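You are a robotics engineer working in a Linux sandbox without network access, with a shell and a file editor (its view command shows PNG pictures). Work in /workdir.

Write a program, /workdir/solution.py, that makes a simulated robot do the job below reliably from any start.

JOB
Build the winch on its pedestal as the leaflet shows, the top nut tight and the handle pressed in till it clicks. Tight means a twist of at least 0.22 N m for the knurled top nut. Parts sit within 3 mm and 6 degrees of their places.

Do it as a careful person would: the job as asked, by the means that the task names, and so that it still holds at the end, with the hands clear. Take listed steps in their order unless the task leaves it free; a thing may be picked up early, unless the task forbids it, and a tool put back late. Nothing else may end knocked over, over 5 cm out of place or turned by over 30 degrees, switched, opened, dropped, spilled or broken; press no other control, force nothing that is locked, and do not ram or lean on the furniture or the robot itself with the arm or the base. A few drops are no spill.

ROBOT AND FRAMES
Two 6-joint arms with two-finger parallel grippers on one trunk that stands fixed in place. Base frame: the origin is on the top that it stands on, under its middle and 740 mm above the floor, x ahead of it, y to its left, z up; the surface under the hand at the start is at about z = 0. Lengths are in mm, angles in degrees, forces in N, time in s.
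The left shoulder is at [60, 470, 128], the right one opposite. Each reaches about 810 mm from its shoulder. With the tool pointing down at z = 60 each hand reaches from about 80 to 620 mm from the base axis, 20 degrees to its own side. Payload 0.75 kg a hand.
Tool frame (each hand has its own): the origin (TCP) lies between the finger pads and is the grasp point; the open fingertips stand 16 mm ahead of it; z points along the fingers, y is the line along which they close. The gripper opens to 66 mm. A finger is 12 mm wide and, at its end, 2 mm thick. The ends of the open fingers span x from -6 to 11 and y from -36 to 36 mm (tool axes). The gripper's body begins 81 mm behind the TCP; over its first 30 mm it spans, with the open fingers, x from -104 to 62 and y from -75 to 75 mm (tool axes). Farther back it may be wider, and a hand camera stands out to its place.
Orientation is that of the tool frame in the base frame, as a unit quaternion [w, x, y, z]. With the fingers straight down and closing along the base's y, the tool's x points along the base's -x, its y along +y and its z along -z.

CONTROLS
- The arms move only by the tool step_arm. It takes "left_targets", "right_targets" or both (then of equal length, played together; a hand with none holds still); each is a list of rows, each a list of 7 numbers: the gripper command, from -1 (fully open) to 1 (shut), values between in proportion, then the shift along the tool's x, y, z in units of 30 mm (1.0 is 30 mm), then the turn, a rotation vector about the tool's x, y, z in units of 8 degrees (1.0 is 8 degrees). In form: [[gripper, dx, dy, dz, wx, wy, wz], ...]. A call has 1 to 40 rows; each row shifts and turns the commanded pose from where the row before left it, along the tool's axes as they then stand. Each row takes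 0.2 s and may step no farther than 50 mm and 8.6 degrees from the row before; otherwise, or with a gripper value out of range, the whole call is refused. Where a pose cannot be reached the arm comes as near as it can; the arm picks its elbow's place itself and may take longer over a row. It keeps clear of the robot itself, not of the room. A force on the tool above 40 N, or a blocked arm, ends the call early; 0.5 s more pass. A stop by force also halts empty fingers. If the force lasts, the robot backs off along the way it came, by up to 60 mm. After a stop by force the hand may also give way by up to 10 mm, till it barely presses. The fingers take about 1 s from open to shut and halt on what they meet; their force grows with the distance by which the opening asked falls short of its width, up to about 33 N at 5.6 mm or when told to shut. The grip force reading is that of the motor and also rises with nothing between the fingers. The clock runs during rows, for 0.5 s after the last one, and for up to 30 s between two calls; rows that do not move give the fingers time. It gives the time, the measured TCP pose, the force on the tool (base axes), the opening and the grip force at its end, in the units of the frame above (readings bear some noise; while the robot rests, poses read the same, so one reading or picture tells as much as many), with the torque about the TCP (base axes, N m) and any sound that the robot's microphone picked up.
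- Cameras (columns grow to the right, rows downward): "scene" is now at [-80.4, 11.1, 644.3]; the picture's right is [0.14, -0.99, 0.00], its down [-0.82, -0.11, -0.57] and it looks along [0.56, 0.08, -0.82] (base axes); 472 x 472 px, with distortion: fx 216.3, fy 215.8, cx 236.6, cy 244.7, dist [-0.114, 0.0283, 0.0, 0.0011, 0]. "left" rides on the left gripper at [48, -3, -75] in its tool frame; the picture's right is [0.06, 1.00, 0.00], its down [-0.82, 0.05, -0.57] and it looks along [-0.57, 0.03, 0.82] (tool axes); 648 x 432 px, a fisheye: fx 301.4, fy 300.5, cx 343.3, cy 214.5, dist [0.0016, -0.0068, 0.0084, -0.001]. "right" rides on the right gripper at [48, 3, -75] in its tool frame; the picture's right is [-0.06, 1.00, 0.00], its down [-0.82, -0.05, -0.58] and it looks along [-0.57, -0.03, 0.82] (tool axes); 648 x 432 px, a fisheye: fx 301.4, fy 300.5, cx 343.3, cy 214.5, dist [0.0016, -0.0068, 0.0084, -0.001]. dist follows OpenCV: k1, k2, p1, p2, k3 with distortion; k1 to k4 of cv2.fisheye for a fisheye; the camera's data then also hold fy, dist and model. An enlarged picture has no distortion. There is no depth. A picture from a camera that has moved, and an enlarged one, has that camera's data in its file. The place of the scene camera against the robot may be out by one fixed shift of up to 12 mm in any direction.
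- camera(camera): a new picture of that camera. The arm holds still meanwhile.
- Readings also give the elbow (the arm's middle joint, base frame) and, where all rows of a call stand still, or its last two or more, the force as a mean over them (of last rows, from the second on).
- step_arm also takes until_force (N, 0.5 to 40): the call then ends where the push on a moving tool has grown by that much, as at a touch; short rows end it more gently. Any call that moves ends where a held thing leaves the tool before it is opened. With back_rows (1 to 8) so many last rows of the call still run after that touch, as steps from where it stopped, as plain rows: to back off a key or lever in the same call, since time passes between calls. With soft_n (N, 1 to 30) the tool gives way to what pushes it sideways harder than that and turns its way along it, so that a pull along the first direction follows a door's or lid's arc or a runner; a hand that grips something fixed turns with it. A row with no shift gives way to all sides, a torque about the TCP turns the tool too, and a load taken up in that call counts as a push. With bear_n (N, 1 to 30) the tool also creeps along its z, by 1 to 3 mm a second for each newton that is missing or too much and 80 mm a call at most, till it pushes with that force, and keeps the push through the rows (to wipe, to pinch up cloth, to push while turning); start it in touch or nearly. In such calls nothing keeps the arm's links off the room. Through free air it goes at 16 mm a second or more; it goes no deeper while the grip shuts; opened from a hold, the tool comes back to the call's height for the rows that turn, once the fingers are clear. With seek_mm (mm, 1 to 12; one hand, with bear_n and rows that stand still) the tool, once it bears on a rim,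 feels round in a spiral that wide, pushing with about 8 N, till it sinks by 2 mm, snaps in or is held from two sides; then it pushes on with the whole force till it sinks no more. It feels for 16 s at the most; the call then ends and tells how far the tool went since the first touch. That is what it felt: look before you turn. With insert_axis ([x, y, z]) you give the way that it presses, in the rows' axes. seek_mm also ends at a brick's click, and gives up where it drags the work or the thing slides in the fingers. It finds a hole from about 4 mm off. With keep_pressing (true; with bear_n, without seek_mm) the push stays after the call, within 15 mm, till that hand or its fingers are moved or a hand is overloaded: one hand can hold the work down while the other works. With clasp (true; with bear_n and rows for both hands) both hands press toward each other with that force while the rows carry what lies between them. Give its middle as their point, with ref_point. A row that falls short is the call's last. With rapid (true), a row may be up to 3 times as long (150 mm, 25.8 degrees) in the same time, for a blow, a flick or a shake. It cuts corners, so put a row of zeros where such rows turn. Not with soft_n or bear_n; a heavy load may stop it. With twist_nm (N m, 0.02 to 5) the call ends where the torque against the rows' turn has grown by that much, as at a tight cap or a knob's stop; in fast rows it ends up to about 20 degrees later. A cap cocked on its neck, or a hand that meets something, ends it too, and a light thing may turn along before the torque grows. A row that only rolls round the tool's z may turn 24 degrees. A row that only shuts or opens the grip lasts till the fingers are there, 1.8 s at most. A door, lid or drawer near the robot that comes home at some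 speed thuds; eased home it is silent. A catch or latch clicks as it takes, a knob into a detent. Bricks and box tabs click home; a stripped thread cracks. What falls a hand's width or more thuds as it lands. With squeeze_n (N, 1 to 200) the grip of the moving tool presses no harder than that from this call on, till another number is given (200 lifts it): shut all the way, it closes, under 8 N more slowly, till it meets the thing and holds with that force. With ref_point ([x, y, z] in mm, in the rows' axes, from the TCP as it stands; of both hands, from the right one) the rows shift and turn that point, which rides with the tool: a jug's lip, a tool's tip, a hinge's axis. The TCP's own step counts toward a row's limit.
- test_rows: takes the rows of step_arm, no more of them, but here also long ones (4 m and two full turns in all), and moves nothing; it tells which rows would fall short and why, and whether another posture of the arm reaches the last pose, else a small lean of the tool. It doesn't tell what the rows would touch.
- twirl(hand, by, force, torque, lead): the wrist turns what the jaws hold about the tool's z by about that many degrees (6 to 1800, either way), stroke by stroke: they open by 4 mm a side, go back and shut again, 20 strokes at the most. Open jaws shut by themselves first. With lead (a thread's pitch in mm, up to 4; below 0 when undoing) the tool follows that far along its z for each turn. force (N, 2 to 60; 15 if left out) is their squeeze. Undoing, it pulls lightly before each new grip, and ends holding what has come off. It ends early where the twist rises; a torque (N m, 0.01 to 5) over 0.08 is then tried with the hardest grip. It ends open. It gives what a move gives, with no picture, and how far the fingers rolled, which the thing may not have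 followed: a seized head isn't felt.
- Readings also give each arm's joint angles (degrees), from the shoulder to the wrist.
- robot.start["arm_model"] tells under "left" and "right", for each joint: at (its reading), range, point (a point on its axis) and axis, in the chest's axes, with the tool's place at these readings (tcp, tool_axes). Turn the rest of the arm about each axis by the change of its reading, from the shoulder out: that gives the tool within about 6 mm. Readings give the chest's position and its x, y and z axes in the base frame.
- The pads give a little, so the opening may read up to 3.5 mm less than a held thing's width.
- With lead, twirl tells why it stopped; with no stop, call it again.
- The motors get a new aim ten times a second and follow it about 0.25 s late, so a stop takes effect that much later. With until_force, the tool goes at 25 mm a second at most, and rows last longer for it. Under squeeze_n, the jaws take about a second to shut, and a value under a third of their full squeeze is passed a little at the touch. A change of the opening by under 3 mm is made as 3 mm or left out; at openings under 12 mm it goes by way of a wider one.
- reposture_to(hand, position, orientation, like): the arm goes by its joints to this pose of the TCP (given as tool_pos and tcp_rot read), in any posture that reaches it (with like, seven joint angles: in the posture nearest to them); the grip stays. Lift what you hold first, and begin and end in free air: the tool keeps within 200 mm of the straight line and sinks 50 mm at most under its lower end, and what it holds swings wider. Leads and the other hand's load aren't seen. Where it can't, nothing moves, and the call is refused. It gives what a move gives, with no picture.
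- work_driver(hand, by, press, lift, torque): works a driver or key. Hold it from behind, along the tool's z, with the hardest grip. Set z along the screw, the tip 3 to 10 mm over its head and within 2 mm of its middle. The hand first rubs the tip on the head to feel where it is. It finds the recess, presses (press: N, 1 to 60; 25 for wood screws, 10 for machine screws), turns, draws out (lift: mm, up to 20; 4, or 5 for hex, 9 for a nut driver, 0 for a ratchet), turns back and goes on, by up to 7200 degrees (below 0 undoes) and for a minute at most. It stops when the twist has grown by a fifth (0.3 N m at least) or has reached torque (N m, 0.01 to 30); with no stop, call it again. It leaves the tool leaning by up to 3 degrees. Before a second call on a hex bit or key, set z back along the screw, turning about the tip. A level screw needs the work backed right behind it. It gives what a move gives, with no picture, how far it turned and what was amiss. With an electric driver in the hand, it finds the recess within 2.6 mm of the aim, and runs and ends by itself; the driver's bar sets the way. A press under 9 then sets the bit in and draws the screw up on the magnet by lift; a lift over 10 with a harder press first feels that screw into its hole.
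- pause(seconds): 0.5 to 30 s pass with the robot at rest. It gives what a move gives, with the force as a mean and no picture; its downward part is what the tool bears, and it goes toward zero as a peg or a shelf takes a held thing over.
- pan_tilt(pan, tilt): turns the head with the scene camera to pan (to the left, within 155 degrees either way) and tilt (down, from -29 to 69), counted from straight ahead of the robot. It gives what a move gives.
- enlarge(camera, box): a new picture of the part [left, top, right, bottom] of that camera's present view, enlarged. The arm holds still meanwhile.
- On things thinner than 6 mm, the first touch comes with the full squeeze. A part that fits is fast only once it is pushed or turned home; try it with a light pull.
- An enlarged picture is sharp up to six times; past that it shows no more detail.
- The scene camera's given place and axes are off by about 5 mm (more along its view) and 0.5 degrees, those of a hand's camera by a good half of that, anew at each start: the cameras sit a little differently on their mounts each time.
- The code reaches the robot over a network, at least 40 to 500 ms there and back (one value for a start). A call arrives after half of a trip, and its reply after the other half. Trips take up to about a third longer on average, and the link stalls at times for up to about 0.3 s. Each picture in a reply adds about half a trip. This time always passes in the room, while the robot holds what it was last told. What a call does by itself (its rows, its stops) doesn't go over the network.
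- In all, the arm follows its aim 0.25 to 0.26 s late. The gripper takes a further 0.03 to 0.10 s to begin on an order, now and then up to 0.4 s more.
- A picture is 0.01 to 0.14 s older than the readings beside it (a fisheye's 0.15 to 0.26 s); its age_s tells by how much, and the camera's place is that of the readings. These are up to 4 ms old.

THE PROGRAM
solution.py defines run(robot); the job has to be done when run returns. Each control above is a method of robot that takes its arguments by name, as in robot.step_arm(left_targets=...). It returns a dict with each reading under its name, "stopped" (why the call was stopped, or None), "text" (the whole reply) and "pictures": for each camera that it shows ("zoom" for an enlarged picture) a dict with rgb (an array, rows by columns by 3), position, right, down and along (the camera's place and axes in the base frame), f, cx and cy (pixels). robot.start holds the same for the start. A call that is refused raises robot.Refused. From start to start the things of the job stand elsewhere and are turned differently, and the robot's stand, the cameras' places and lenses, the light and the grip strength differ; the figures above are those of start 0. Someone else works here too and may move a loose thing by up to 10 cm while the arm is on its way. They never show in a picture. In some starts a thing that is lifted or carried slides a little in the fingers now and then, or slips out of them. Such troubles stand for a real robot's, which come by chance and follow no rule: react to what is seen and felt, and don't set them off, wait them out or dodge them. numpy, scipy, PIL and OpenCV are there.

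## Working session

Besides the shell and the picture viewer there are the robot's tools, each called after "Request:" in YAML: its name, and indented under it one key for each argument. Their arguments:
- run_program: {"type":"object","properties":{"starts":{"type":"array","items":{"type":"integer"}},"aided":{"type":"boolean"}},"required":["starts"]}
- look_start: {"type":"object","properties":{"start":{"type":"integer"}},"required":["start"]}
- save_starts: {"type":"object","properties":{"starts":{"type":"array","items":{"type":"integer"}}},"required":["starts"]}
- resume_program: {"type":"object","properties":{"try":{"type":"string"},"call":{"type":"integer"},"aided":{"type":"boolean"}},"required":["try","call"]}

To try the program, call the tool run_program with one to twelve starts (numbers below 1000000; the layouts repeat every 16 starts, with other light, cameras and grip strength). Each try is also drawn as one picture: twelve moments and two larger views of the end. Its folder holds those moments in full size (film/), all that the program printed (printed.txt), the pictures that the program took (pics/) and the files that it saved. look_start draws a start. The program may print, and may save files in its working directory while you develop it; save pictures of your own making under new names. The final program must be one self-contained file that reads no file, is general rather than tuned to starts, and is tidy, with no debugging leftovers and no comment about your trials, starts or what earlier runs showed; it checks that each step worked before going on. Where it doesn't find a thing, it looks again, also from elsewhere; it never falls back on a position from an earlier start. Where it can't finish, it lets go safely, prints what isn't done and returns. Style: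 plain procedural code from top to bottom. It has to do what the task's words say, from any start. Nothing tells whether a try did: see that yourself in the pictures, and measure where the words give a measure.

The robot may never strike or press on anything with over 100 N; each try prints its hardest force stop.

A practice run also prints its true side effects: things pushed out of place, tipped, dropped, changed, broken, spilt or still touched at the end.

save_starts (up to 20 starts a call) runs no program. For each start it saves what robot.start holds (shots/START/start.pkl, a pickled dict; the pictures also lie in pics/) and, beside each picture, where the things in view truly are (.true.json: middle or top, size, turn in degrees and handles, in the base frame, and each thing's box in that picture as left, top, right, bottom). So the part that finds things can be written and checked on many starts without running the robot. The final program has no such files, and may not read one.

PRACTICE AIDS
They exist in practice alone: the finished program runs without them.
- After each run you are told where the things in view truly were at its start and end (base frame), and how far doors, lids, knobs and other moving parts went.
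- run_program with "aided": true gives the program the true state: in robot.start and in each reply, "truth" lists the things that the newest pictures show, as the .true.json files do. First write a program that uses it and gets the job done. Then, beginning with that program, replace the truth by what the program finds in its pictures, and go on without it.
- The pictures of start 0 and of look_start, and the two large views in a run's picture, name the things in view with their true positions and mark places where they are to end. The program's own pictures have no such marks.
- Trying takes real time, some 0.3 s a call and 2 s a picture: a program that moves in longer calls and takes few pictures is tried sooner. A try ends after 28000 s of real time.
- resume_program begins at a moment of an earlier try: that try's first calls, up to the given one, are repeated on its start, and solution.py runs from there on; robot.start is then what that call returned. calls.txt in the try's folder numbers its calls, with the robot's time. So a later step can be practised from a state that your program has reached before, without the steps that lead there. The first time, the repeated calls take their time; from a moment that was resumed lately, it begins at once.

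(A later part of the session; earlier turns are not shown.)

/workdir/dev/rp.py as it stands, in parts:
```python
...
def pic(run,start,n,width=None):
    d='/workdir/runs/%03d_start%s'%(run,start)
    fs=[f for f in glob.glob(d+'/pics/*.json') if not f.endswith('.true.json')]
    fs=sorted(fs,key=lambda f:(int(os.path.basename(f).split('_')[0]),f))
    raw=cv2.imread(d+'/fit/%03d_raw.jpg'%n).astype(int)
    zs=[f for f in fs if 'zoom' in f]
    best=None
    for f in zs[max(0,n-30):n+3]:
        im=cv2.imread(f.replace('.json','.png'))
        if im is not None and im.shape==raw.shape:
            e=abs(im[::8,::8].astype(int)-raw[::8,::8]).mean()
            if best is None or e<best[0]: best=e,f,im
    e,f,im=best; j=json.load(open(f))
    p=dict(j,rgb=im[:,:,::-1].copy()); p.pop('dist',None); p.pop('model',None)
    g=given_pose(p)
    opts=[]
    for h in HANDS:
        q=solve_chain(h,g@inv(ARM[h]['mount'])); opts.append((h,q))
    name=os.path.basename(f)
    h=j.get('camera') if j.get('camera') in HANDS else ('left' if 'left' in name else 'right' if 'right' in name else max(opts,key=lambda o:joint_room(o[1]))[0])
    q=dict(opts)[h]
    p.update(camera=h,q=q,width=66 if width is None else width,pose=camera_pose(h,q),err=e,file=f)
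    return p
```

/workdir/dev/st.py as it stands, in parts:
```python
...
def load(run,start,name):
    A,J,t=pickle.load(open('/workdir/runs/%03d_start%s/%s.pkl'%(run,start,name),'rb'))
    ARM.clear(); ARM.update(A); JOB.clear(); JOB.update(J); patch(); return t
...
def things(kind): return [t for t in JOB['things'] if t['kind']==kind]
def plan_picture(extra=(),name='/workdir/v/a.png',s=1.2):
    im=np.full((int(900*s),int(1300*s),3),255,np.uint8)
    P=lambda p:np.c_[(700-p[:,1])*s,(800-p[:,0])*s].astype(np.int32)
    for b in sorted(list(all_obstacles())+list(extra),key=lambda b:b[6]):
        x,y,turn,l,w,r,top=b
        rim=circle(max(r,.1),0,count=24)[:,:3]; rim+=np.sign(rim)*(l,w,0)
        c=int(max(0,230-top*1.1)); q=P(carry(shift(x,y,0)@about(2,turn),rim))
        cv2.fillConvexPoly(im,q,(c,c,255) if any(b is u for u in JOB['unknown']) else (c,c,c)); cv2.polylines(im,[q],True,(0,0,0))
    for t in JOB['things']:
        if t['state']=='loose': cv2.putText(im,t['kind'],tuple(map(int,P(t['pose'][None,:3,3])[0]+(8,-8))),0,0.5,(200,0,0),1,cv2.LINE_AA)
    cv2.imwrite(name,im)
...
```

```bash
cd /workdir; ls runs/052_start200/pics | grep -v json | sort -n | tr '\n' ' ' | cut -c1-300; echo; cat runs/052_start200/pics/1223_zoom.json; awk 'NR>600 && $4!="step_arm"{printf "%s:%s ", $1,$2}' runs/052_start200/calls.txt | cut -c1-4000; cat src/85_hunt.py
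```

```text
000_left.png 000_right.png 000_scene.png 007_scene.png 008_zoom.png 010_zoom.png 012_zoom.png 015_zoom.png 017_zoom.png 020_zoom.png 022_zoom.png 025_zoom.png 028_zoom.png 031_zoom.png 034_zoom.png 037_zoom.png 040_zoom.png 042_zoom.png 045_zoom.png 049_zoom.png 051_zoom.png 053_zoom.png 056_zoom.pn

{"position": [215.0, -314.1, 156.0], "right": [0.2549, 0.9657, 0.0496], "down": [0.9405, -0.2595, 0.2194], "along": [0.2247, -0.0093, -0.9744], "f": 1268.9, "cx": 311.1, "cy": 496.4, "age_s": 0.184}601:1148.8 603:1158.6 616:1182.2 619:1192.8 633:1219.1 636:1229.7 648:1252.4 651:1262.9 662:1284.6 665:1295.1 675:1314.7 678:1325.3 689:1347.1 692:1357.6 703:1379.2 706:1420.3 709:1424.1 723:1452.2 733:1475.6 736:1480.6 748:1503.6 749:1503.9 768:1532.4 772:1572.7 773:1573.0 774:1573.2 775:1573.6 777:1576.0 778:1576.3 779:1576.6 780:1576.9 782:1579.9 783:1580.2 784:1580.5 785:1580.8 787:1587.2 789:1590.0 791:1597.6 793:1600.3 795:1610.8 797:1613.8 799:1623.3 801:1626.5 803:1636.9 805:1639.8 807:1649.5 809:1653.6 812:1689.5 813:1689.8 814:1690.1 815:1690.4 817:1693.1 818:1693.4 819:1693.7 820:1693.9 822:1697.2 823:1697.5 824:1697.8 825:1698.0 827:1704.3 829:1707.1 832:1744.4 833:1744.7 834:1745.0 835:1745.3 837:1747.8 838:1748.2 839:1748.5 840:1748.8 842:1751.7 843:1751.9 844:1752.2 845:1752.5 847:1758.4 849:1761.0 851:1767.8 853:1770.7 855:1783.7 857:1786.6 859:1812.6 861:1815.5 863:1826.1 865:1829.8 867:1856.1 869:1859.7 871:1866.5 873:1869.2 876:1877.0 877:1877.3 878:1877.6 879:1877.8 881:1880.2 882:1880.5 883:1880.8 884:1881.2 886:1884.0 887:1884.2 888:1884.6 889:1884.8 891:1891.8 893:1894.7 895:1904.5 897:1907.2 899:1917.3 901:1920.2 903:1930.6 905:1933.4 907:1944.9 909:1947.8 911:1959.7 913:1962.7 916:1999.7 917:2000.0 918:2000.3 919:2000.6 921:2003.1 922:2003.3 923:2003.6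 924:2003.9 926:2006.9 927:2007.2 928:2007.5 929:2007.8 931:2014.8 933:2017.9 935:2028.0 937:2030.9 939:2038.8 941:2041.7 943:2051.1 945:2055.3 948:2091.2 949:2091.5 950:2091.9 951:2092.1 953:2094.6 954:2094.9 955:2095.2 956:2095.5 958:2098.7 959:2099.0 960:2099.3 961:2099.6 963:2105.8 965:2108.7 968:2145.1 969:2145.4 970:2145.7 971:2146.0 973:2148.5 974:2148.8 975:2149.0 976:2149.3 978:2152.3 979:2152.6 980:2153.0 981:2153.3 983:2160.5 985:2163.7 987:2173.5 989:2176.3 992:2213.6 993:2213.9 994:2214.2 995:2214.5 997:2217.1 998:2217.4 999:2217.7 1000:2218.0 1002:2220.9 1003:2221.2 1004:2221.4 1005:2221.8 1007:2229.2 1009:2232.5 1011:2242.4 1013:2245.2 1015:2251.9 1017:2254.8 1019:2263.6 1021:2266.3 1023:2277.1 1025:2280.3 1027:2290.3 1029:2293.3 1032:2330.2 1033:2330.5 1034:2330.8 1035:2331.1 1037:2333.5 1038:2333.8 1039:2334.1 1040:2334.4 1042:2337.6 1043:2337.9 1044:2338.2 1045:2338.5 1047:2345.4 1049:2348.1 1051:2357.0 1053:2359.8 1055:2369.9 1057:2373.2 1059:2382.0 1061:2385.1 1063:2394.4 1065:2397.1 1067:2407.1 1069:2410.9 1073:2424.2 1074:2424.5 1075:2424.8 1076:2425.1 1078:2427.6 1079:2427.8 1080:2428.1 1081:2428.4 1083:2431.1 1084:2431.4 1085:2431.7 1086:2432.0 1088:2434.8 1089:2435.1 1090:2435.4 1091:2435.7 1093:2438.3 1094:2438.6 1095:2438.9 1096:2439.2 1098:2442.3 1099:2442.5 1100:2442.8 1101:2443.1 1104:2450.1 1105:2450.3 1106:2450.6 1107:2450.9 1109:2453.8 1110:2454.1 1111:2454.4 1112:2454.7 1114:2457.3 1115:2457.6 1116:2457.9 1117:2458.2 1119:2461.2 1120:2461.5 1121:2461.8 1122:2462.1 1124:2464.6 1125:2464.9 1126:2465.2 1127:2465.5 1129:2468.1 1130:2468.4 1131:2468.7 1132:2469.0 1135:2485.7 1137:2488.8 1139:2494.9 1141:2497.7 1143:2504.8 1145:2509.7 1147:2516.5 1149:2519.1 1151:2527.6 1153:2530.7 1156:2542.2 1158:2545.1 1161:2581.0 1162:2581.3 1163:2581.6 1164:2581.9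 1166:2584.1 1167:2584.4 1168:2584.7 1169:2585.1 1171:2588.4 1172:2588.7 1173:2588.9 1174:2589.2 1176:2596.6 1178:2599.8 1180:2608.5 1182:2611.1 1184:2619.6 1186:2622.7 1188:2632.2 1190:2635.7 1192:2646.3 1194:2649.0 1196:2658.2 1198:2661.1 1201:2698.3 1202:2698.6 1203:2698.9 1204:2699.2 1206:2701.8 1207:2702.0 1208:2702.3 1209:2702.6 1211:2705.3 1212:2705.6 1213:2705.9 1214:2706.2 1216:2712.7 1218:2715.7 1220:2724.0 1222:2726.7 1224:2744.8 1226:2747.7 1228:2766.6 1230:2772.4 1232:2788.6 1234:2791.7 1236:2804.3 1238:2807.1 
# ---------------------------------------------------------------- finding a part that has fallen or been moved

def attitudes(kind):
    """Turns that cover all the ways in which a part may lie."""
    alike = KINDS[kind].get('alike')
    step, spins = (18, range(0, 360, 18)) if alike == 360 else (11.25, (0, 7.5, 15) if kind == 'gear' else (0,))
    return np.array([about(2, way) @ about(1, lean) @ about(2, spin)
                     for lean in np.arange(0, 91 if kind in EITHER_WAY_UP else 181, step)
                     for way in np.linspace(0, 360, 1 + int(360 / step * np.sin(np.radians(lean))), endpoint=False)
                     for spin in spins])


def rough_poses(pictures, thing, point, cell):
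    """The few poses of a part, in any attitude and up to 20 cells from a point, that match some pictures best."""
    kind = thing['kind']
    poses = shift(*point) @ attitudes(kind) @ shift(*-middle_of(kind))
    grid = cell * np.array(list(itertools.product(range(-20, 21), repeat=3)))
    slides = [pixels(picture, point + grid) - pixels(picture, point) for picture in pictures]
    scores, cells = np.zeros(len(poses)), {}
    for k, at in enumerate(poses):
        total = 0
        for index, picture in enumerate(pictures):
            seen, edges, weight = spread_edges(picture, thing, at, 3 * cell)
            match, shrink = match_map(picture, seen, edges, 30 * cell * picture['scale'])
            if index not in cells:
                cells[index] = np.clip(np.round(slides[index] / shrink).astype(int) + len(match) // 2, 0,
                                       len(match) - 1) @ (1, len(match))
            total = total + weight * match.ravel()[cells[index]]
        scores[k], poses[k] = total.max(), shift(*grid[total.argmax()]) @ at
    scores *= np.interp(sunk(thing, poses), (2, 8), (1, 0.3))
    axes, best = poses[:, :3, (0 if KINDS[kind].get('alike') == 360 else 2):3], []
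    for attempt in range(16 if kind == 'pawl' else 10):
        best.append(scores.argmax())
        scores[norm(axes - axes[best[-1]], axis=(1, 2)) < 0.3] = -9
    return poses[best]


def sunk(thing, at):
    """How deep the most of a part at this pose would be inside other things."""
    points = carry(at, part_balls(thing['kind'])[:, :3])
    return -np.median(distances(np.insert(points, 3, 0, axis=-1), known_blocks(thing)), axis=-1)


def landed(kind, at):
    """A part's pose, raised or lowered onto the top or the pedestal if it is near to either."""
    gaps = np.array(LEVELS) - carry(at, part_balls(kind)[:, :3])[:, 2].min()
    lower = gaps[abs(gaps).argmin()]
    return shift(0, 0, lower * (abs(lower) < 6)) @ at


def shows_step(pictures, at):
    """Whether the feeder's ring stands out over the root of its arm, as it does on its upper side alone."""
    arc = circle(22.7, 9, count=120)[np.r_[-5:5]]
    return any(np.median(nearest_edges(picture, *edge_pixels(picture, inv(picture['pose']) @ at, arc), 8)[1]) > 0.014
               for picture in pictures)


def any_pose(pictures, thing, point):
    """The pose of a part that may lie anyhow round a point, from pictures from two sides, and the share of its edges
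    met. Where it can be, the part is taken to lie squarely, and on the top or on the pedestal."""
    kind, middle = thing['kind'], middle_of(thing['kind'])
    cell, spin = max(size_of(kind) / 21, 0.6), 12 if 'alike' in KINDS[kind] else 0.01
    searches = [(point, cell)] + [(point + (0, 0, 30), 2)] * (kind in ('spindle', 'drum'))
    at = surest(polished(pictures, thing, at, fine) for centre, fine in searches
                for at in rough_poses(pictures, thing, centre, fine))[0]
    at, share = measure(pictures, dict(thing, pose=at), [6, 6, 6, 12, 12, spin], pivot=middle)
    square = landed(kind, squared(kind, at))
    tilt, turns = (3, (0,)) if abs(square[2, 2]) < 0.5 else (0.01, np.arange(-9, 10, 3) * (spin > 1))
    square, square_share = surest(measure(pictures, dict(thing, pose=square), [6, 6, 6, tilt, tilt, spin], search,
                                          about(2, turns), middle) for search in (3, 0))
    if square_share > share - 0.1:
        at, share = square, max(share, square_share)
    if kind == 'feeder' and abs(at[2, 2]) > 0.7:
        at = at @ upturned(kind) if at[2, 2] < 0 else at
        at = at if shows_step(pictures, at) else at @ upturned(kind)
        at, share = measure(pictures, dict(thing, pose=at), [1, 1, 1, 0.01, 0.01, 3], pivot=middle)
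    return landed(kind, at), share * (sunk(thing, at) < 5)


def traces_of(views, thing):
    """Points where some overviews show a blob of a part's colour that no known thing explains, the likeliest first."""
    kind, blocks = thing['kind'], known_blocks()
    colour, rest = PAINT[kind][0], min(radius_of(kind), height_of(kind) / 2)
    warm = pedestal_blocks() + furniture_blocks(('rack', 'stand')) if colour not in ('brass', 'yellow') else []
    points = np.stack(np.meshgrid(np.arange(-50, 750, 4.0), np.arange(-570, 700, 4.0),
                                  rest + np.array([0, 10, 20, 30, 45, 70, 100, 130, 160, POST_TOP])), -1).reshape(-1, 3)
    apart = distances(np.insert(points, 3, 0, axis=1), blocks)
    points = points[(apart > -3) & (apart < rest + 8)]
    points = np.resize(points, (len(points) // 1000 + 1, 1000, 3))
    blur = 0.55 * MAP_SCALE * np.sqrt(radius_of(kind) * size_of(kind))
    total, seen = 0, 0.5
    for view in views:
        free = np.float32(free_pixels(view, [b for b in blocks if b not in warm]))
        anything = np.float32(0.7) * colour_map(view, 'not mat') * free_pixels(view, blocks)
        layers = np.dstack([np.maximum(colour_map(view, colour) * free, anything) / 255, free])
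        near, around = (cv2.GaussianBlur(layers, (0, 0), sigma) for sigma in (blur, 2 * blur + 12))
        spots = pixels(view, points)
        weight = sample(near[..., 1], spots)
        total = total + weight * sample(near[..., 0] - around[..., 0] / (around[..., 1] + 0.05), spots)
        seen = seen + weight
    points = points.reshape(-1, 3)
    merit = (total / seen).ravel() * np.interp(norm(points[:, :2] - thing['pose'][:2, 3], axis=1), (60, 300), (1, 0.6))
    for name, place in JOB['absent']:
        merit[norm(points - place, axis=1) < 15 * (name == kind)] *= 0.3
    traces = []
    while merit.max() > 0.02 and len(traces) < 5:
        traces.append(points[merit.argmax()])
        merit[norm(points[:, :2] - traces[-1][:2], axis=1) < max(size_of(kind), 15)] = 0
    return traces


def pin_down(thing, point, least):
    """Looks closely from two sides for a part that may lie anyhow round a point. Tells whether it is there."""
    kind, size = thing['kind'], size_of(thing['kind'])
    h, pictures = 'left' if point[1] > 0 else 'right', []
    around = np.vstack([circle(1.4 * size + 18, point[2] + z, point[:2], 12)[:, :3] for z in (-15, 15)])
    park(OTHER[h])
    for attempt in range(2):
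        face(h, point, np.array((130, 170)) + 2 * size, unlike=[picture['pose'][:3, 3] for picture in pictures])
        pictures.append(snap(h, carry(inv(camera_pose(h, ARM[h]['q'])), around), 0))
        note_keep(pictures[-1], True)  #D
    at, share = any_pose(pictures, thing, point)
    note('pin down', kind, point, carry(at, middle_of(kind)), 'lean', lean_of(at), 'share', share)  #D
    twins = [other for other in JOB['things'] if other['kind'] == kind and other['state'] in ('loose', 'built')
             and norm(carry(other['pose'], middle_of(kind)) - carry(at, middle_of(kind))) < 6]
    if share < 0.4 or twins:
        JOB['absent'].append((kind, point))
    elif share > least:
        thing.update(pose=at, state='loose')
    return thing['state'] == 'loose'


def fell_in(thing):
    """Tells whether a part that was lost over the seat of the present step has come to rest on it."""
    step = STEPS[JOB['done']]
    if step['kind'] != thing['kind'] or is_done(step):
        return False
    last, seat = thing['pose'], seat_of(step)
    if norm((last - seat)[:2, 3]) < 40 and last[2, 3] > seat[2, 3] - 5:
        h = 'left' if seat[1, 3] > 0 else 'right'
        park(OTHER[h])
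        turn = heading((inv(seat) @ last)[:, 0]) * (step['kind'] != 'pawl')
        thing.update(pose=seat @ about(2, turn), state='built', step=step)
        if not inspect(h, thing, False):
            thing.update(pose=last, state='lost')
        elif thing['kind'] == 'handle':
            press_handle(OTHER[h], thing, thing['pose'])
    return thing['state'] == 'built'


def lost_things():
    return [thing for thing in JOB['things'] if thing['state'] == 'lost']


def fear_lost():
    """Whatever is lost may lie anywhere, also on top of the post."""
    size = max([size_of(thing['kind']) for thing in lost_things()], default=0)
    anywhere = [block(300, 0, 5, 1.7 * size, 0, 600, 800),
                block(*JOB['pedestal'][:2, 3], 15 + size / 2, POST_TOP + size)]
    JOB['feared'] = anywhere if size else []


def hunt():
    """Looks for the lost parts: round where they were last seen, on their seats, and then all over the top."""
    first = [thing['pose'][:2, 3] + aside for thing in lost_things()[:1] for aside in ((0, 0), (70, 70), (-70, -70))]
    views = []
    for lookouts, least in [(first, 0.65)] + ROUNDS:
        views += tour(lookouts) if lost_things() else []
        for thing in lost_things():
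            below = carry(thing['pose'], middle_of(thing['kind'])) - (0, 0, 0.4 * size_of(thing['kind']))
            for point in traces_of(views, thing) + [below] if thing['kind'] != 'handle' else ():
                with contextlib.suppress(Trouble):
                    if pin_down(thing, point, least - 0.12):
                        break
            if thing['state'] == 'lost':
                fell_in(thing)
        recognise(views, least)
        if views: note_views(views)  #D
```

```bash
cd /workdir; cat > dev/mont.py <<'E'
"""python dev/mont.py RUNDIR n1 n2 a:b ... -> v/a.png montage of a try's own pictures by call number"""
import sys,glob,cv2,numpy as np,json,os
d='/workdir/runs/'+sys.argv[1]+'/pics/'
fs={int(os.path.basename(f).split('_')[0]):f for f in glob.glob(d+'*.png')}
ns=[]
for a in sys.argv[2:]:
    if ':' in a: x,y=map(int,a.split(':')); ns+=[n for n in sorted(fs) if x<=n<=y]
    else: ns.append(int(a))
W=5 if len(ns)>8 else 4 if len(ns)>4 else 2; S=1400//W
T=[]
for n in ns:
    im=cv2.imread(fs[n]); k=S/max(im.shape[:2]); im=cv2.resize(im,None,fx=k,fy=k,interpolation=cv2.INTER_AREA)
    t=np.zeros((S,S,3),np.uint8); t[:im.shape[0],:im.shape[1]]=(255*(im/255.)**.75)[:S,:S]
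    p=json.load(open(fs[n][:-3]+'json'))['position']
    cv2.putText(t,'%d (%d,%d,%d)'%(n,*p),(3,14),0,0.45,(0,255,255),1,cv2.LINE_AA); T.append(t)
while len(T)%W: T.append(np.zeros((S,S,3),np.uint8))
cv2.imwrite('/workdir/v/a.png',np.vstack([np.hstack(T[i:i+W]) for i in range(0,len(T),W)]))
E
python dev/mont.py 052_start200 700:770 787:809
```

```text
(no output)
```

View /workdir/v/a.png

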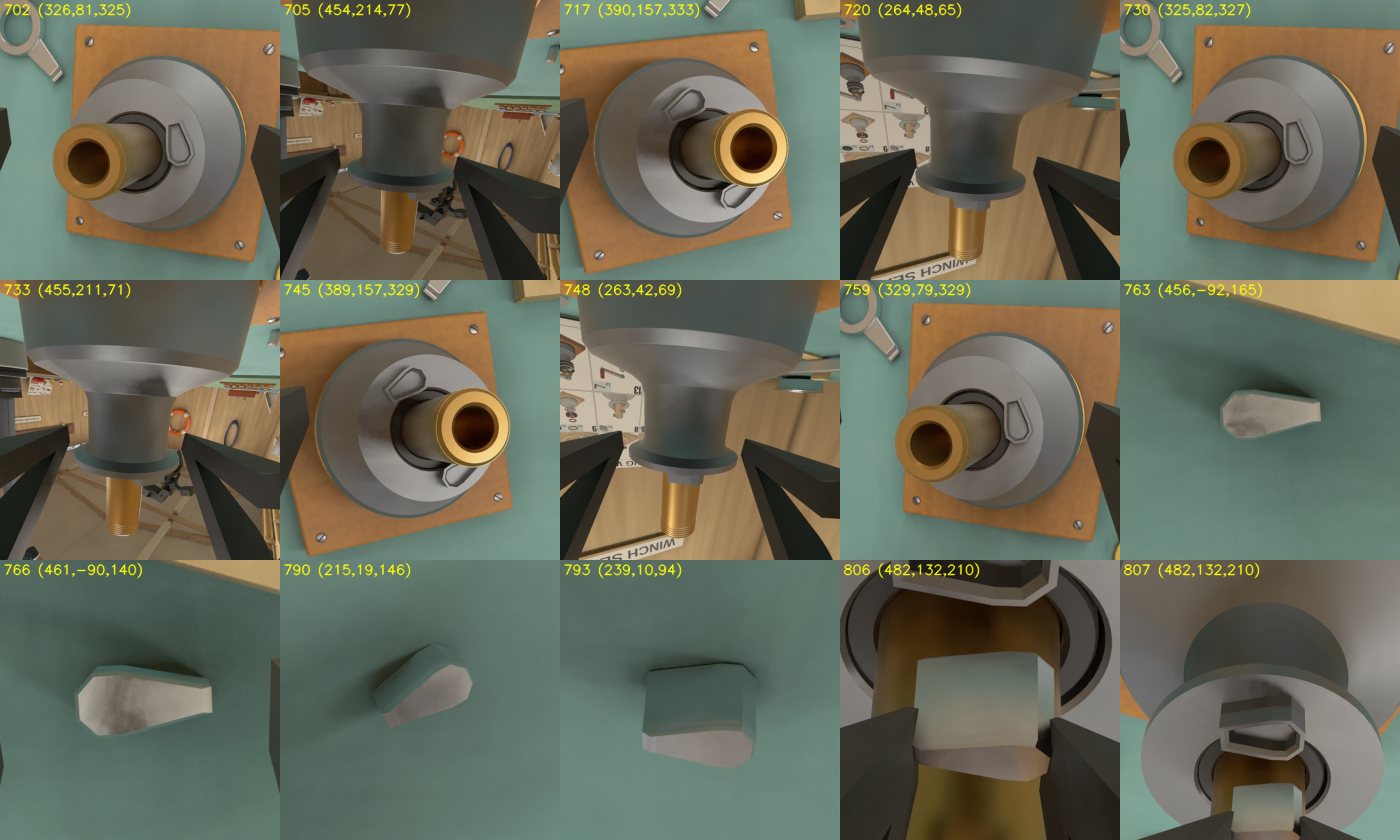

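```bash
cd /workdir; ls runs/052_start200/pics | grep -v json | sort -n | tr '\n' ' ' | sed 's/_zoom.png//g' | cut -c1200-2200; python dev/mont.py 052_start200 620:699 810:880
```

```text
04 1006 1008 1011 1012 1013 1014 1016 1017 1018 1019 1021 1022 1023 1024 1027 1029 1032 1033 1034 1035 1037 1038 1039 1040 1042 1043 1044 1045 1047 1049 1051 1053 1056 1057 1058 1059 1062 1063 1064 1065 1067 1068 1069 1070 1072 1074 1076 1078 1080 1082 1084 1086 1088 1090 1092 1094 1097 1098 1099 1100 1102 1103 1105 1106 1108 1109 1110 1111 1113 1115 1117 1119 1121 1123 1125 1127 1129 1131 1133 1135 1139 1140 1141 1142 1144 1145 1146 1147 1149 1150 1151 1152 1154 1155 1156 1157 1159 1160 1161 1162 1164 1165 1166 1167 1170 1171 1172 1173 1175 1176 1177 1178 1181 1182 1183 1184 1186 1187 1188 1189 1191 1192 1193 1194 1196 1197 1198 1199 1202 1204 1206 1208 1210 1212 1214 1216 1218 1220 1223 1225 1228 1229 1230 1231 1233 1234 1235 1236 1239 1240 1241 1242 1244 1246 1248 1250 1252 1254 1256 1258 1260 1262 1264 1266 1269 1270 1271 1272 1274 1275 1276 1277 1279 1280 1281 1282 1284 1286 1288 1291 1293 1295 1297 1299 1301 1303 1305 1307 
```

View /workdir/v/a.png

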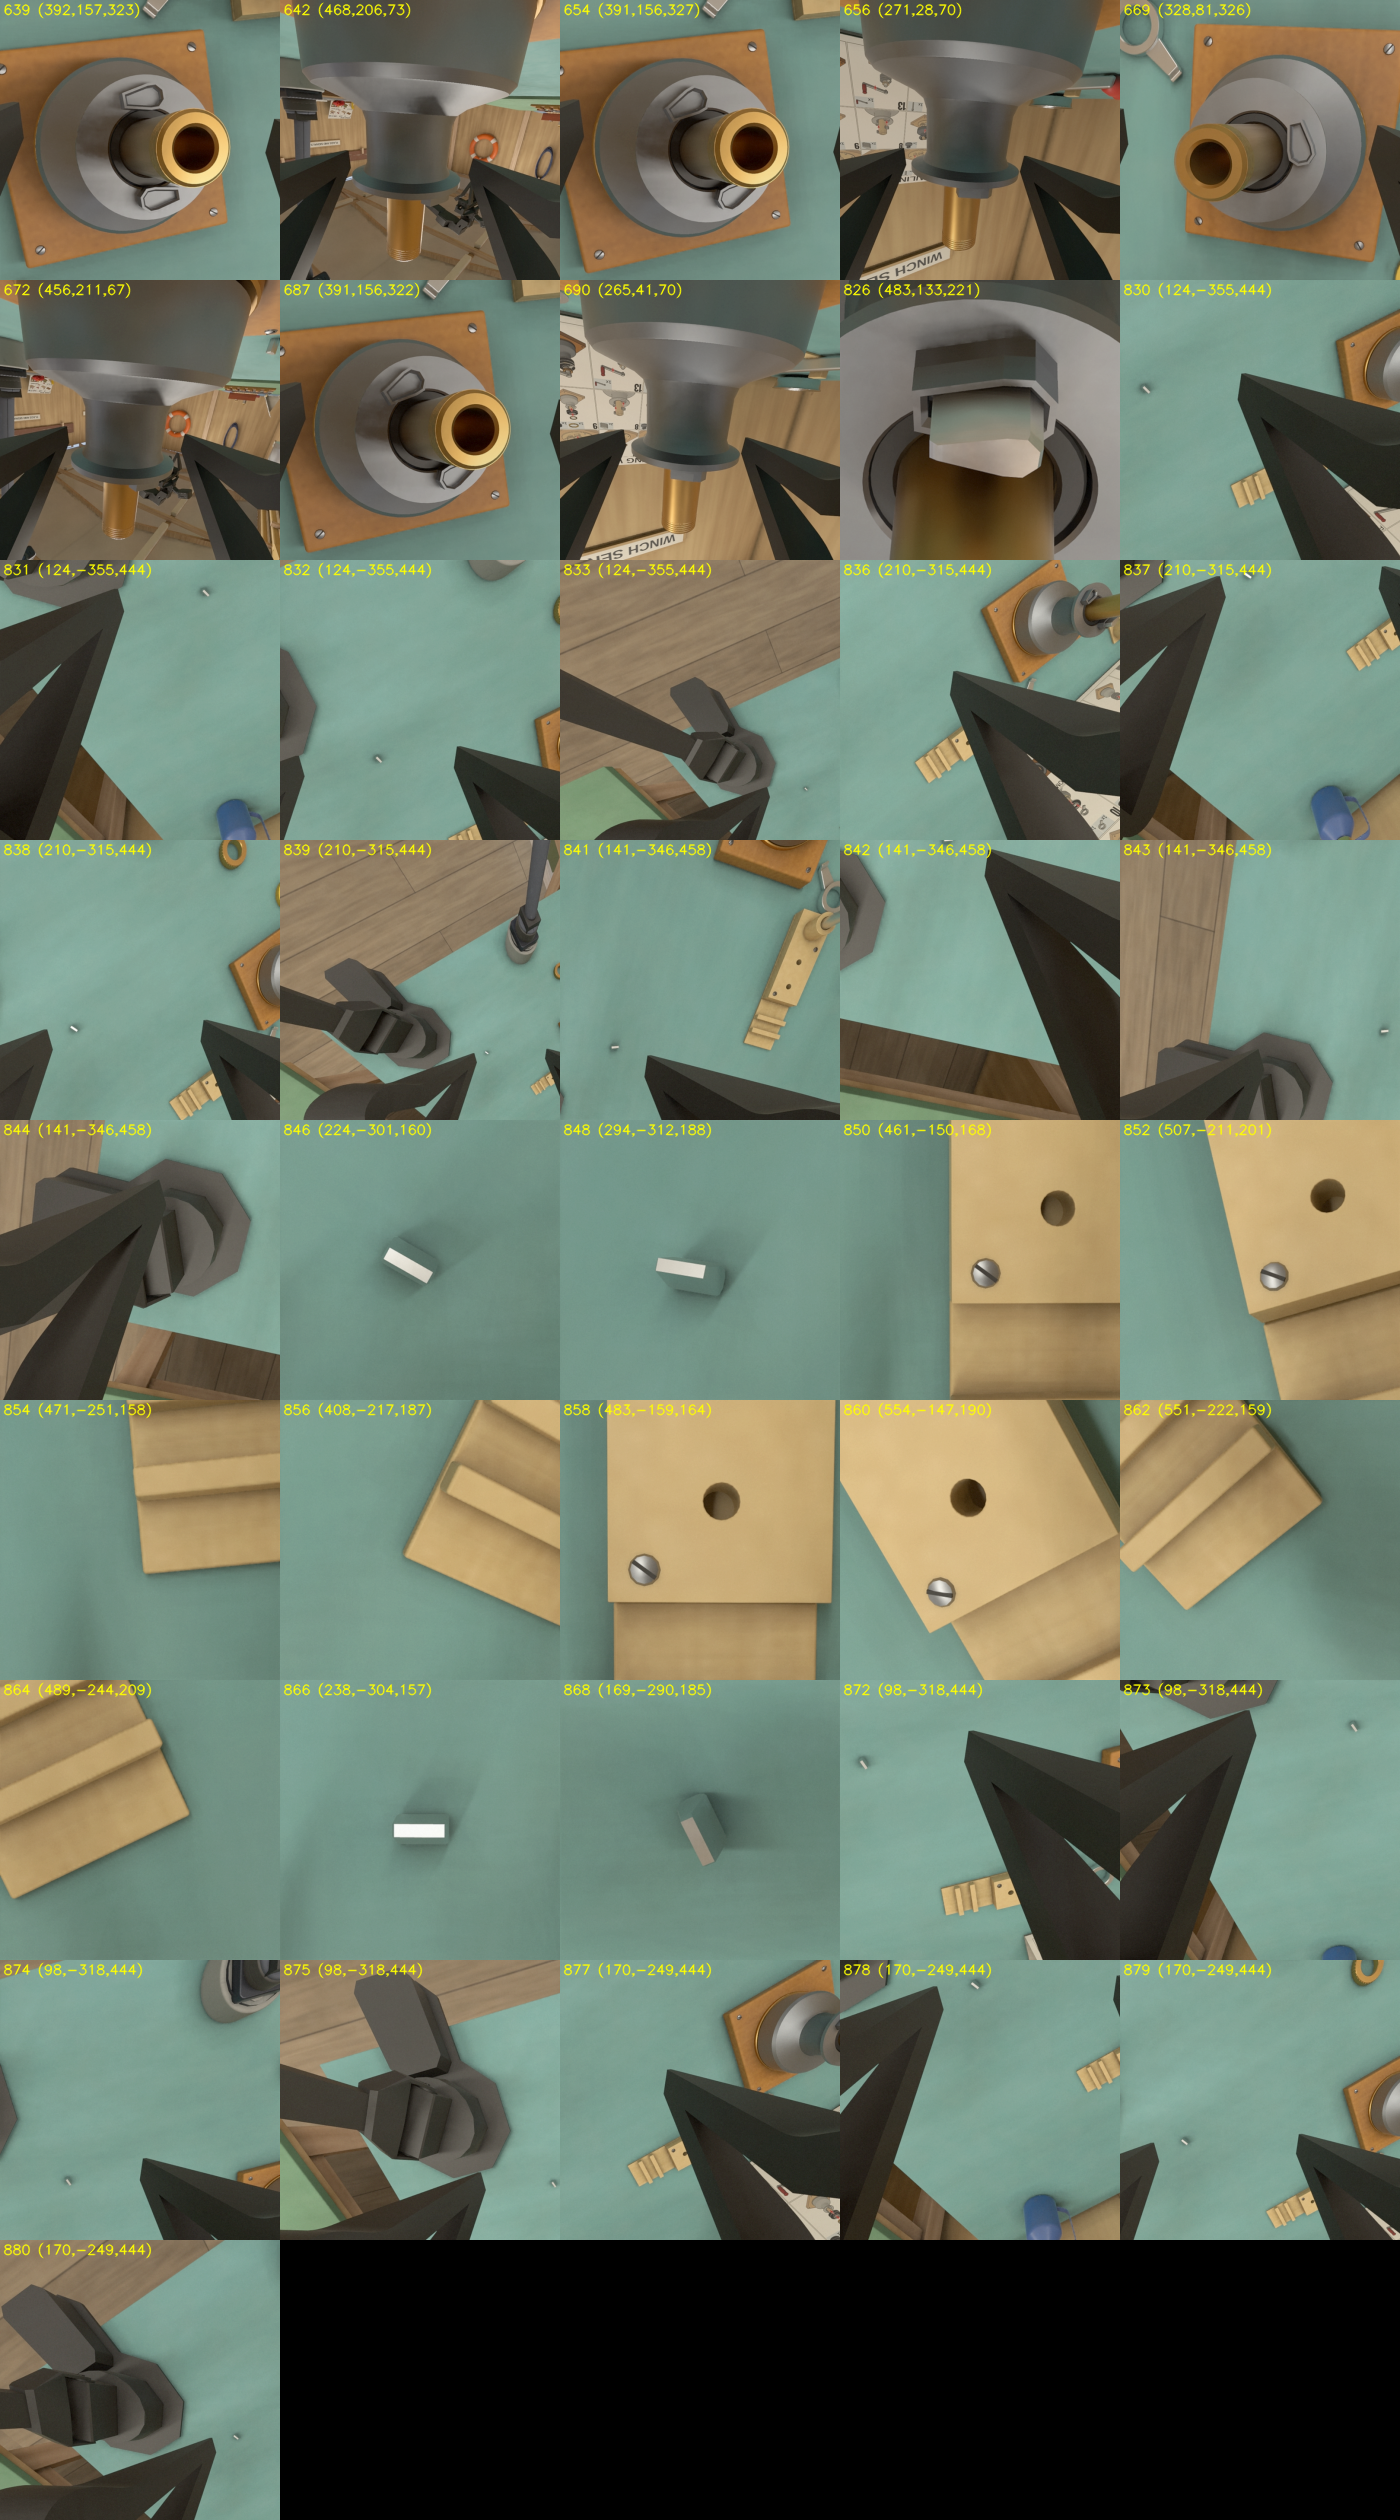

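```bash
cd /workdir; cat src/60_parts.py; cat dev/dry.py
```

```text
# ---------------------------------------------------------------- the parts' shapes

def height_of(kind):
    return max(z for _, z in KINDS[kind]['section'])


def radius_of(kind):
    return max(r for r, _ in KINDS[kind]['section'])


def middle_of(kind):
    return np.array((120, 0, 40) if kind == 'handle' else (0, 0, height_of(kind) / 2), float)


def size_of(kind):
    return 75 if kind == 'handle' else np.hypot(radius_of(kind), height_of(kind) / 2)


def grip_point(kind):
    return np.array((BALANCE, 0, 21 + 0.08 * BALANCE) if kind == 'handle' else (0, 0, height_of(kind)), float)


def like_turns(kind, step=15):
    """The turns after which a part looks the same."""
    return np.arange(0, 360, KINDS[kind].get('alike') or step)


def toppled(kind, at):
    return kind != 'handle' and lean_of(at) > 45


def inverted(kind, at):
    return kind in ('deep jaw', 'flat jaw', 'feeder') and lean_of(at) > 120


def upturned(kind):
    return shift(0, 0, height_of(kind)) @ about(0, 180)


def squared(kind, at):
    """A part's pose, turned about its middle till its axis is upright or level, whichever is nearer."""
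    hinge = about(2, heading(at[:, 2]))[:3, 1]
    return nudged(at, np.r_[0, 0, 0, hinge * (90 * round(lean_of(at) / 90) - lean_of(at))], middle_of(kind))


def both_sides(half):
    return np.array(half + [(x, -y) for x, y in half[::-1]], float)


def carry_edges(m, edges):
    return np.c_[carry(m, edges[:, :3]), edges[:, 3:6] @ m[:3, :3].T]


def hidden_by(kind, points, eye):
    """Which points the body of a part hides from the eye, all in the part's frame."""
    shape = KINDS[kind]
    if 'body' not in shape:
        body = np.zeros((2000, 700), np.uint8)
        cut = shape['section'] + [(0, 0)] * (shape['section'][0][0] == 0)
        cut += [(cut[-1][0] - 3, 0), (cut[-1][0] - 8, cut[0][1] - 4)] * (kind == 'drum')
        cv2.fillPoly(body, [np.round(np.array(cut) * 10 + (0, 10)).astype(np.int32)], 1)
        shape['body'] = cv2.erode(body, np.ones((3, 3), np.uint8))
    ray = eye - points[:, :3]
    nearby = np.geomspace(0.4, 130, 30) / norm(ray, axis=1, keepdims=True)
    crossing = (np.linspace(0.5, height_of(kind) - 0.5, 12) - points[:, 2:3]) / (ray[:, 2:] + 1e-9)
    steps = points[:, None, :3] + np.clip(np.hstack([nearby, crossing]), nearby[:, :1], 1)[..., None] * ray[:, None]
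    outward = norm(steps[..., :2] * (1, 2.1 if kind == 'pawl' else 1), axis=2)
    return shape['body'][np.clip(steps[..., 2] * 10 + 10.5, 0, 1999).astype(int),
                         np.clip(outward * 10 + 0.5, 0, 699).astype(int)].any(1)


def pocket_edges(pockets, z):
    return [carry_edges(shift(x, y, z) @ about(2, turn), polygon(both_sides(rim), 0))
            for x, y, turn in pockets for rim in POCKET_RIMS]


def part_edges(kind, eye):
    """The edges of a part that can be seen from the eye, in the part's frame."""
    section = KINDS[kind]['section']
    if kind == 'pawl' and eye[2] < 0.5 * norm(eye[:2]):
        corners = both_sides(PAWL_SIDE)
        ends = np.roll(corners, -1, 0)
        facing = (ends - corners) @ (eye[1], -eye[0]) > 0.3 * norm(eye) * norm(ends - corners, axis=1)
        return np.vstack([segment((*a, 1), (*a, 13), 14) for a in corners[facing | np.roll(facing, 1)]]
                         + [segment((*a, z), (*b, z), int(1.3 * norm(b - a)))
                            for a, b in zip(corners[facing], ends[facing]) for z in (0.2, 13.8)])
    if kind == 'pawl':
        return np.vstack([polygon(both_sides(PAWL_TOP), 14, 0.7), polygon(both_sides(PAWL_SIDE), 13.3, 2.5)])
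    if kind == 'gear':
        tooth = np.array([(12.7, -1.8, 0), (16, -0.72, 0), (16, 0.72, 0), (12.7, 1.8, 0)])
        outline = carry(about(2, np.arange(16) * 22.5), tooth).reshape(-1, 3)[:, :2]
        return np.vstack([polygon(outline, 12, 2), circle(4.25, 12)])
    edges = [circle(r, z, count=int(max(40, 1.5 * r)) if z > 1 or eye[2] < 90 else 20) for r, z in section if r > 0]
    edges += [flanks(low, high, eye, int(2 + (high[1] - low[1]) / 3)) for high, low in zip(section, section[1:])
              if high[1] - low[1] > 8 + 0.5 * abs(high[0] - low[0])]
    if kind == 'knob':
        edges = edges[:2] + edges[4:]
    if kind == 'pedestal':
        edges += pocket_edges(BASE_POCKETS, POCKET_TOP)
        edges += [circle(r, BOSS_TOP, boss, 30) for boss in BOSSES for r in (9, 5.14)]
        edges += [circle(3.45, 25, 52 * about(2, a)[:2, 0], 20) for a in (0, -40, 140, 180)]
    if kind == 'drum' and eye[2] > 99 + 0.4 * norm(eye[:2]):
        edges += pocket_edges(DRUM_POCKETS, 99)
    if kind == 'feeder':
        x, z = (48.4, 4.7) if eye[2] > 0 else (50.3, 0.4)
        edges += [segment((24, s * 8.2, z), (48, s * 5.75, z), 20) for s in (-1, 1)]
        edges += [segment((x, -5, z), (x, 5, z)), segment((56.5, -5, 7.7), (56.5, 5, 7.7))]
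    if kind == 'handle':
        edges.append(carry_edges(shift(KNOB, 0, 0), part_edges('knob', eye - (KNOB, 0, 0))))
        bar = np.vstack([segment(*[(x, side * half, levels[k]) for x, half, *levels in BAR], 40)
                         for side in (-1, 1) for k in (0, 1)])
        facing = (eye - bar[:, :3] - np.outer(eye[0] - bar[:, 0], (0, 0, 0.08)))[:, 1:] * np.repeat(
            [(-1, -1), (-1, 1), (1, -1), (1, 1)], 40, axis=0)
        edges.append(bar[(facing > 0).any(1) & ~hidden_by('knob', bar[:, :3] - (KNOB, 0, 0), eye - (KNOB, 0, 0))])
    edges = np.vstack(edges)
    return edges[~hidden_by(kind, edges, eye)]


def visible_edges(thing, at, eye):
    """Those edges of a thing at this pose that no other part hides; the eye is in the thing's frame."""
    edges = part_edges(thing['kind'], eye)
    for other in [JOB['base']] + JOB['things']:
        if other is not thing and other['state'] != 'lost':
            place = inv(pose_of(other)) @ at
            if len(edges) and norm(place[:2, 3]) < 200:
                edges = edges[~hidden_by(other['kind'], carry(place, edges[:, :3]), carry(place, eye))]
    return edges


def pose_of(thing):
    return hand_pose(thing['hand']) @ ARM[thing['hand']]['holds'] if thing['state'] == 'held' else thing['pose']


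def part_blocks(kind, at):
    """A part as obstacles."""
    x, y, z = at[:3, 3]
    turn = heading(at[:, 0])
    if kind == 'handle':
        balls = part_balls(kind)
        return [block(x, y, r, z + r) for (x, y, z), r in zip(carry(at, balls[:, :3]), balls[:, 3])]
    if lean_of(at) > 8:
        frame = about(2, heading(at[:, 2]))
        points = carry(inv(frame) @ at, part_balls(kind)[:, :3])
        low, high = points.min(0), points.max(0)
        half = (high - low)[:2] / 2
        rounding = half.min() * abs(at[2, 2])
        return [block(*carry(frame, (low + high) / 2)[:2], rounding, high[2], heading(at[:, 2]), *half - rounding)]
    if kind == 'pawl':
        return [block(x, y, 4, z + 14, turn, 4.5)]
    section = KINDS[kind]['section']
    blocks = [block(x, y, r, z + top) for r, top in section
              if not any(r1 >= r and top1 >= top and (r1, top1) != (r, top) for r1, top1 in section)]
    if kind == 'drum':
        blocks += [block(*carry(at, (px, py, 0))[:2], 6.7, z + 99, turn, 4.5) for px, py, _ in DRUM_POCKETS]
    if kind == 'feeder':
        blocks.append(block(*carry(at, (38, 0, 0))[:2], 7, z + 9, turn, 13))
    return blocks


def part_balls(kind):
    """Balls that stand for a part in the hand."""
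    if kind == 'handle':
        bar = [(x, 0, 21 + 0.08 * x, 10) for x in range(20, KNOB, 12)]
        return np.array([(0, 0, 8, 8), (0, 0, 17, 15)] + bar + [(KNOB, 0, z, 15) for z in range(47, 110, 12)], float)
    if kind == 'pawl':
        return np.array([(x, y, z, 0) for x, y in both_sides(PAWL_SIDE) for z in (0, 14)], float)
    balls = [(*point[:3], 0) for r, z in KINDS[kind]['section'] for point in circle(r, z, count=4 + int(r / 2))]
    balls += [(0, 0, z, 8) for z in range(8, height_of(kind) - 20, 12)]
    return np.array(balls + [(x, 0, 4, 5) for x in (30, 42, 53)] * (kind == 'feeder'), float)


def furniture_blocks(kinds):
    return [[*carry(at, (*b[:2], 0))[:2], heading(at[:, 0]), *b[3:]] for kind, at in JOB['furniture'].items()
            for b in FURNITURE[kind] if kind in kinds]


def known_blocks(without=None):
    parts = [b for thing in JOB['things'] if thing is not without and thing['state'] in ('loose', 'built')
             for b in part_blocks(thing['kind'], thing['pose'])]
    bases = [block(*SHOULDER[h][:2] + ARM[h]['errors'][6:8], 112, 200) for h in HANDS]
    mast = np.array(MAST, float)
    mast[:, :2] += np.mean([ARM[h]['errors'][6:8] for h in HANDS], 0)
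    return JOB['fixtures'] + furniture_blocks(FURNITURE) + parts + bases + mast.tolist()


def all_obstacles(without=None):
    return known_blocks(without) + JOB['unknown'] + JOB['feared']


def pedestal_blocks():
    at = JOB['pedestal']
    x, y, turn = *at[:2, 3], heading(at[:, 0])
    return ([block(x, y, 3, 20, turn, 77, 82), block(x, y, 62, 25), block(x, y, 18, 50), block(x, y, 15, POST_TOP)]
            + [block(*carry(at, (*boss, 0))[:2], 9, 37.6) for boss in BOSSES]
            + [block(*carry(at, (px, py, 0))[:2], 6.7, 37.5, turn + pt, 4.5) for px, py, pt in BASE_POCKETS])


# ---------------------------------------------------------------- measuring a part

def picture_of(h, thing, margin=12):
    """An enlarged picture of a thing where it is thought to be."""
    r, top = radius_of(thing['kind']) + margin, height_of(thing['kind'])
    outline = np.vstack([circle(r, z, count=12) for z in (top + margin / 2, -margin / 2)])
    if thing['kind'] == 'handle':
        outline = np.vstack([outline] + [circle(r, z, (KNOB, 0), 6) for z in (30, 125)])
    if thing['kind'] == 'feeder':
        outline = np.vstack([outline, circle(margin, 5, (55, 0), 6)])
    return snap(h, carry(inv(camera_pose(h, ARM[h]['q'])) @ pose_of(thing), outline[:, :3]), 0)


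def measure(pictures, thing, spread, search=0, variants=np.eye(4)[None], pivot=None, within=999):
    """A thing's pose from pictures, and the share of its edges that were met. spread is how far it may be from where
    it is thought to be, along the room's axes and about its own; search (mm) and variants of its pose widen the first
    look. Only edges within so far of its axis count."""
    pivot = grip_point(thing['kind']) if pivot is None else pivot
    spread = np.array(spread, float)
    start = guess = pose_of(thing)

    def changed(x):
        return shift(*x[:3]) @ start @ shift(*pivot) @ pose(np.r_[0, 0, 0, x[3:]]) @ shift(*-np.array(pivot))

    def edges_from(eye, picture=None):
        edges = visible_edges(thing, start, eye)
        return edges[norm(edges[:, :2], axis=1) < within]
    guesses, slides, effects = guess @ variants, [], []
    for picture in pictures if search else ():
        view = inv(picture['pose'])
        edges = edges_from(carry(inv(guess), picture['pose'][:3, 3]))
        shown = edges[uncovered(picture, pixels(picture, carry(guess, edges[:, :3])))]
        if len(shown) < 20:
            return guess, 0
        middle = shown[:, :3].mean(0)
        index, slide = slide_to_match(picture, view @ guesses, shown if len(variants) == 1 else edges,
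                                      search * picture['f'] / carry(view @ guess, middle)[2])
        start, guesses = guesses[index], guesses[index:index + 1]
        slides.append(slide)
        effects.append(slopes(lambda x: pixels(picture, carry(changed(x * spread), middle)), np.zeros(6))[1])
    if search:
        effect = np.vstack(effects)
        start = changed(spread * np.linalg.solve(effect.T @ effect + np.eye(6), effect.T @ np.concatenate(slides)))
    x, share, count, _ = fit_edges(pictures, edges_from, lambda x, p: inv(p['pose']) @ changed(x), np.zeros(6),
                                   spread / 4, (9, 6, 4, 3, 3))
    for p in pictures: note_fit(p, inv(p['pose']) @ changed(x), edges_from, '%s %.2f' % (thing['kind'], share))  #D
    note('measure', thing['kind'], gap(guess, changed(x), pivot), share, count, sys._getframe(1).f_code.co_name)  #D
    return changed(x), share * (count >= 20)


def spread_edges(picture, thing, at, spacing):
    """A thing's pose in a camera's frame, its visible edges, about so far apart in the picture, and their weight."""
    seen = inv(picture['pose']) @ at
    edges = visible_edges(thing, at, inv(seen)[:3, 3])
    cells = np.round(project(picture, carry(seen, edges[:, :3])) / picture['scale'] / spacing)
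    edges = edges[np.unique(cells @ (1, 1000), return_index=True)[1]]
    return seen, edges, len(edges) ** 0.25


def polished(pictures, thing, at, cell, spin=True):
    """A rough pose improved by ever smaller random trials, with or without a spin about the part's axis, and how well
    it matches."""
    middle, random = shift(*middle_of(thing['kind'])), np.random.default_rng(0)
    for fine, step in itertools.product((cell, cell / 2, cell / 4), (1.2, 0.8, 0.5, 0.3)):
        x = random.normal(size=(6, 120)) * (np.arange(120) > 0) * fine * step
        turns = x[3:] * [[1], [1], [spin]] * 80 / size_of(thing['kind'])
        tries = at @ middle @ shift(*x[:3]) @ tumbled(*turns) @ inv(middle)
        matches = np.zeros(len(tries))
        for picture in pictures:
            _, edges, weight = spread_edges(picture, thing, at, 3 * fine)
            matches += weight * match_poses(picture, inv(picture['pose']) @ tries, edges, fine * picture['scale'])
        at = tries[matches.argmax()]
    return at, matches.max()


def surest(fits):
    """Of some poses, each with how well it matches, the one that matches best."""
    return max(fits, key=lambda fit: fit[1])


def refined(pictures, thing, search, swing=180):
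    """The pose of a resting part that may be so far (search) and so much turned (swing) from how it is thought to be,
    and the share of its edges met."""
    swing = min(KINDS[thing['kind']].get('alike', 0) / 2, swing)
    spread = [search, search, 3, 0.01, 0.01, 8 if swing else 0.01]
    variants = about(2, np.linspace(-swing, swing, 1 + 2 * int(swing / 3)))
    if thing['kind'] == 'handle' and thing['state'] == 'built':
        variants, spread = about(2, np.arange(-swing, swing + 0.1, 0.7)), [3, 3, 3, 2, 2, 2]
    elif thing['kind'] == 'handle' or lean_of(thing['pose']) > 3:
        variants, spread = about(2, [0]), [search, search, search if thing['kind'] == 'handle' else 2, 4, 4, 4]
    fits = [measure(pictures, thing, spread, search, variants)]
    for cell in np.geomspace(7, 2, 8) if thing['kind'] == 'handle' and search > 6 else ():
        guess = polished(pictures, thing, thing['pose'], cell)[0]
        fits.append(measure(pictures, thing, spread, 1, inv(thing['pose']) @ guess[None]))
    return surest(fits)
"""dry run on the stand-in: python dev/dry.py FIRST N.."""
import os,sys,time,traceback
os.environ['FK']='/tmp/fk%s'%sys.argv[2]
exec(open('/workdir/dev/fake.py').read()); blind()
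RUNOF={0:40,1:39,2:38,3:38,4:40,5:39,6:40,7:40,8:40,9:40,10:40,11:40,12:41,13:41,14:41,15:41}
first=int(sys.argv[1])
for n in map(int,sys.argv[2:]):
    A,J,_=pickle.load(open('/workdir/runs/%03d_start%d/step00.pkl'%(RUNOF[n],n),'rb'))
    ARM.clear(); ARM.update(A); JOB.clear(); JOB.update(J); JOB['tried']=[]; patch()
    for s in STEPS[:first]:
        t=[t for t in JOB['things'] if t['kind']==s['kind'] and t['state']=='loose'][0]
        t.update(pose=seat_of(s)@shift(0,0,-6*(s['kind']=='nut')),state='built',step=s)
    JOB['robot']=R=Robot(n,A); DBG['troubles']=[]; DBG['log']=open('log%d.txt'%n,'w'); DBG['t0']=t0=time.time(); DBG['draw']=False
    G['hunt']=lambda *a:None; G['note_state']=lambda *a:None; G['note_picture']=lambda *a:None; G['note_keep']=lambda *a:None
    G['press_handle0']=G.get('press_handle0',G['press_handle']); G['press_handle']=lambda *a:G['press_handle0'](*a) or True
    G['grasp0']=G.get('grasp0',G['grasp']); G['grasp']=lambda h,t,p:(G['set_fingers'](h,p['opening']),setattr(R,'want',p['width']),G['grasp0'](h,t,p),setattr(R,'want',1.5))
    try: JOB['done']=first; build(); clear_hands()
    except Trouble as e: print('FAIL',e)
    except Exception: traceback.print_exc()
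    L=open('log%d.txt'%n).read().split('\n')
    print(n,'done',JOB['done'],'t',int(R.t),'cpu %d'%(time.time()-t0),'relays',[l.split()[l.split().index('PLAN')+1] for l in L if 'PLAN' in l and '{}' in l],DBG['troubles'][:5],flush=True)
```

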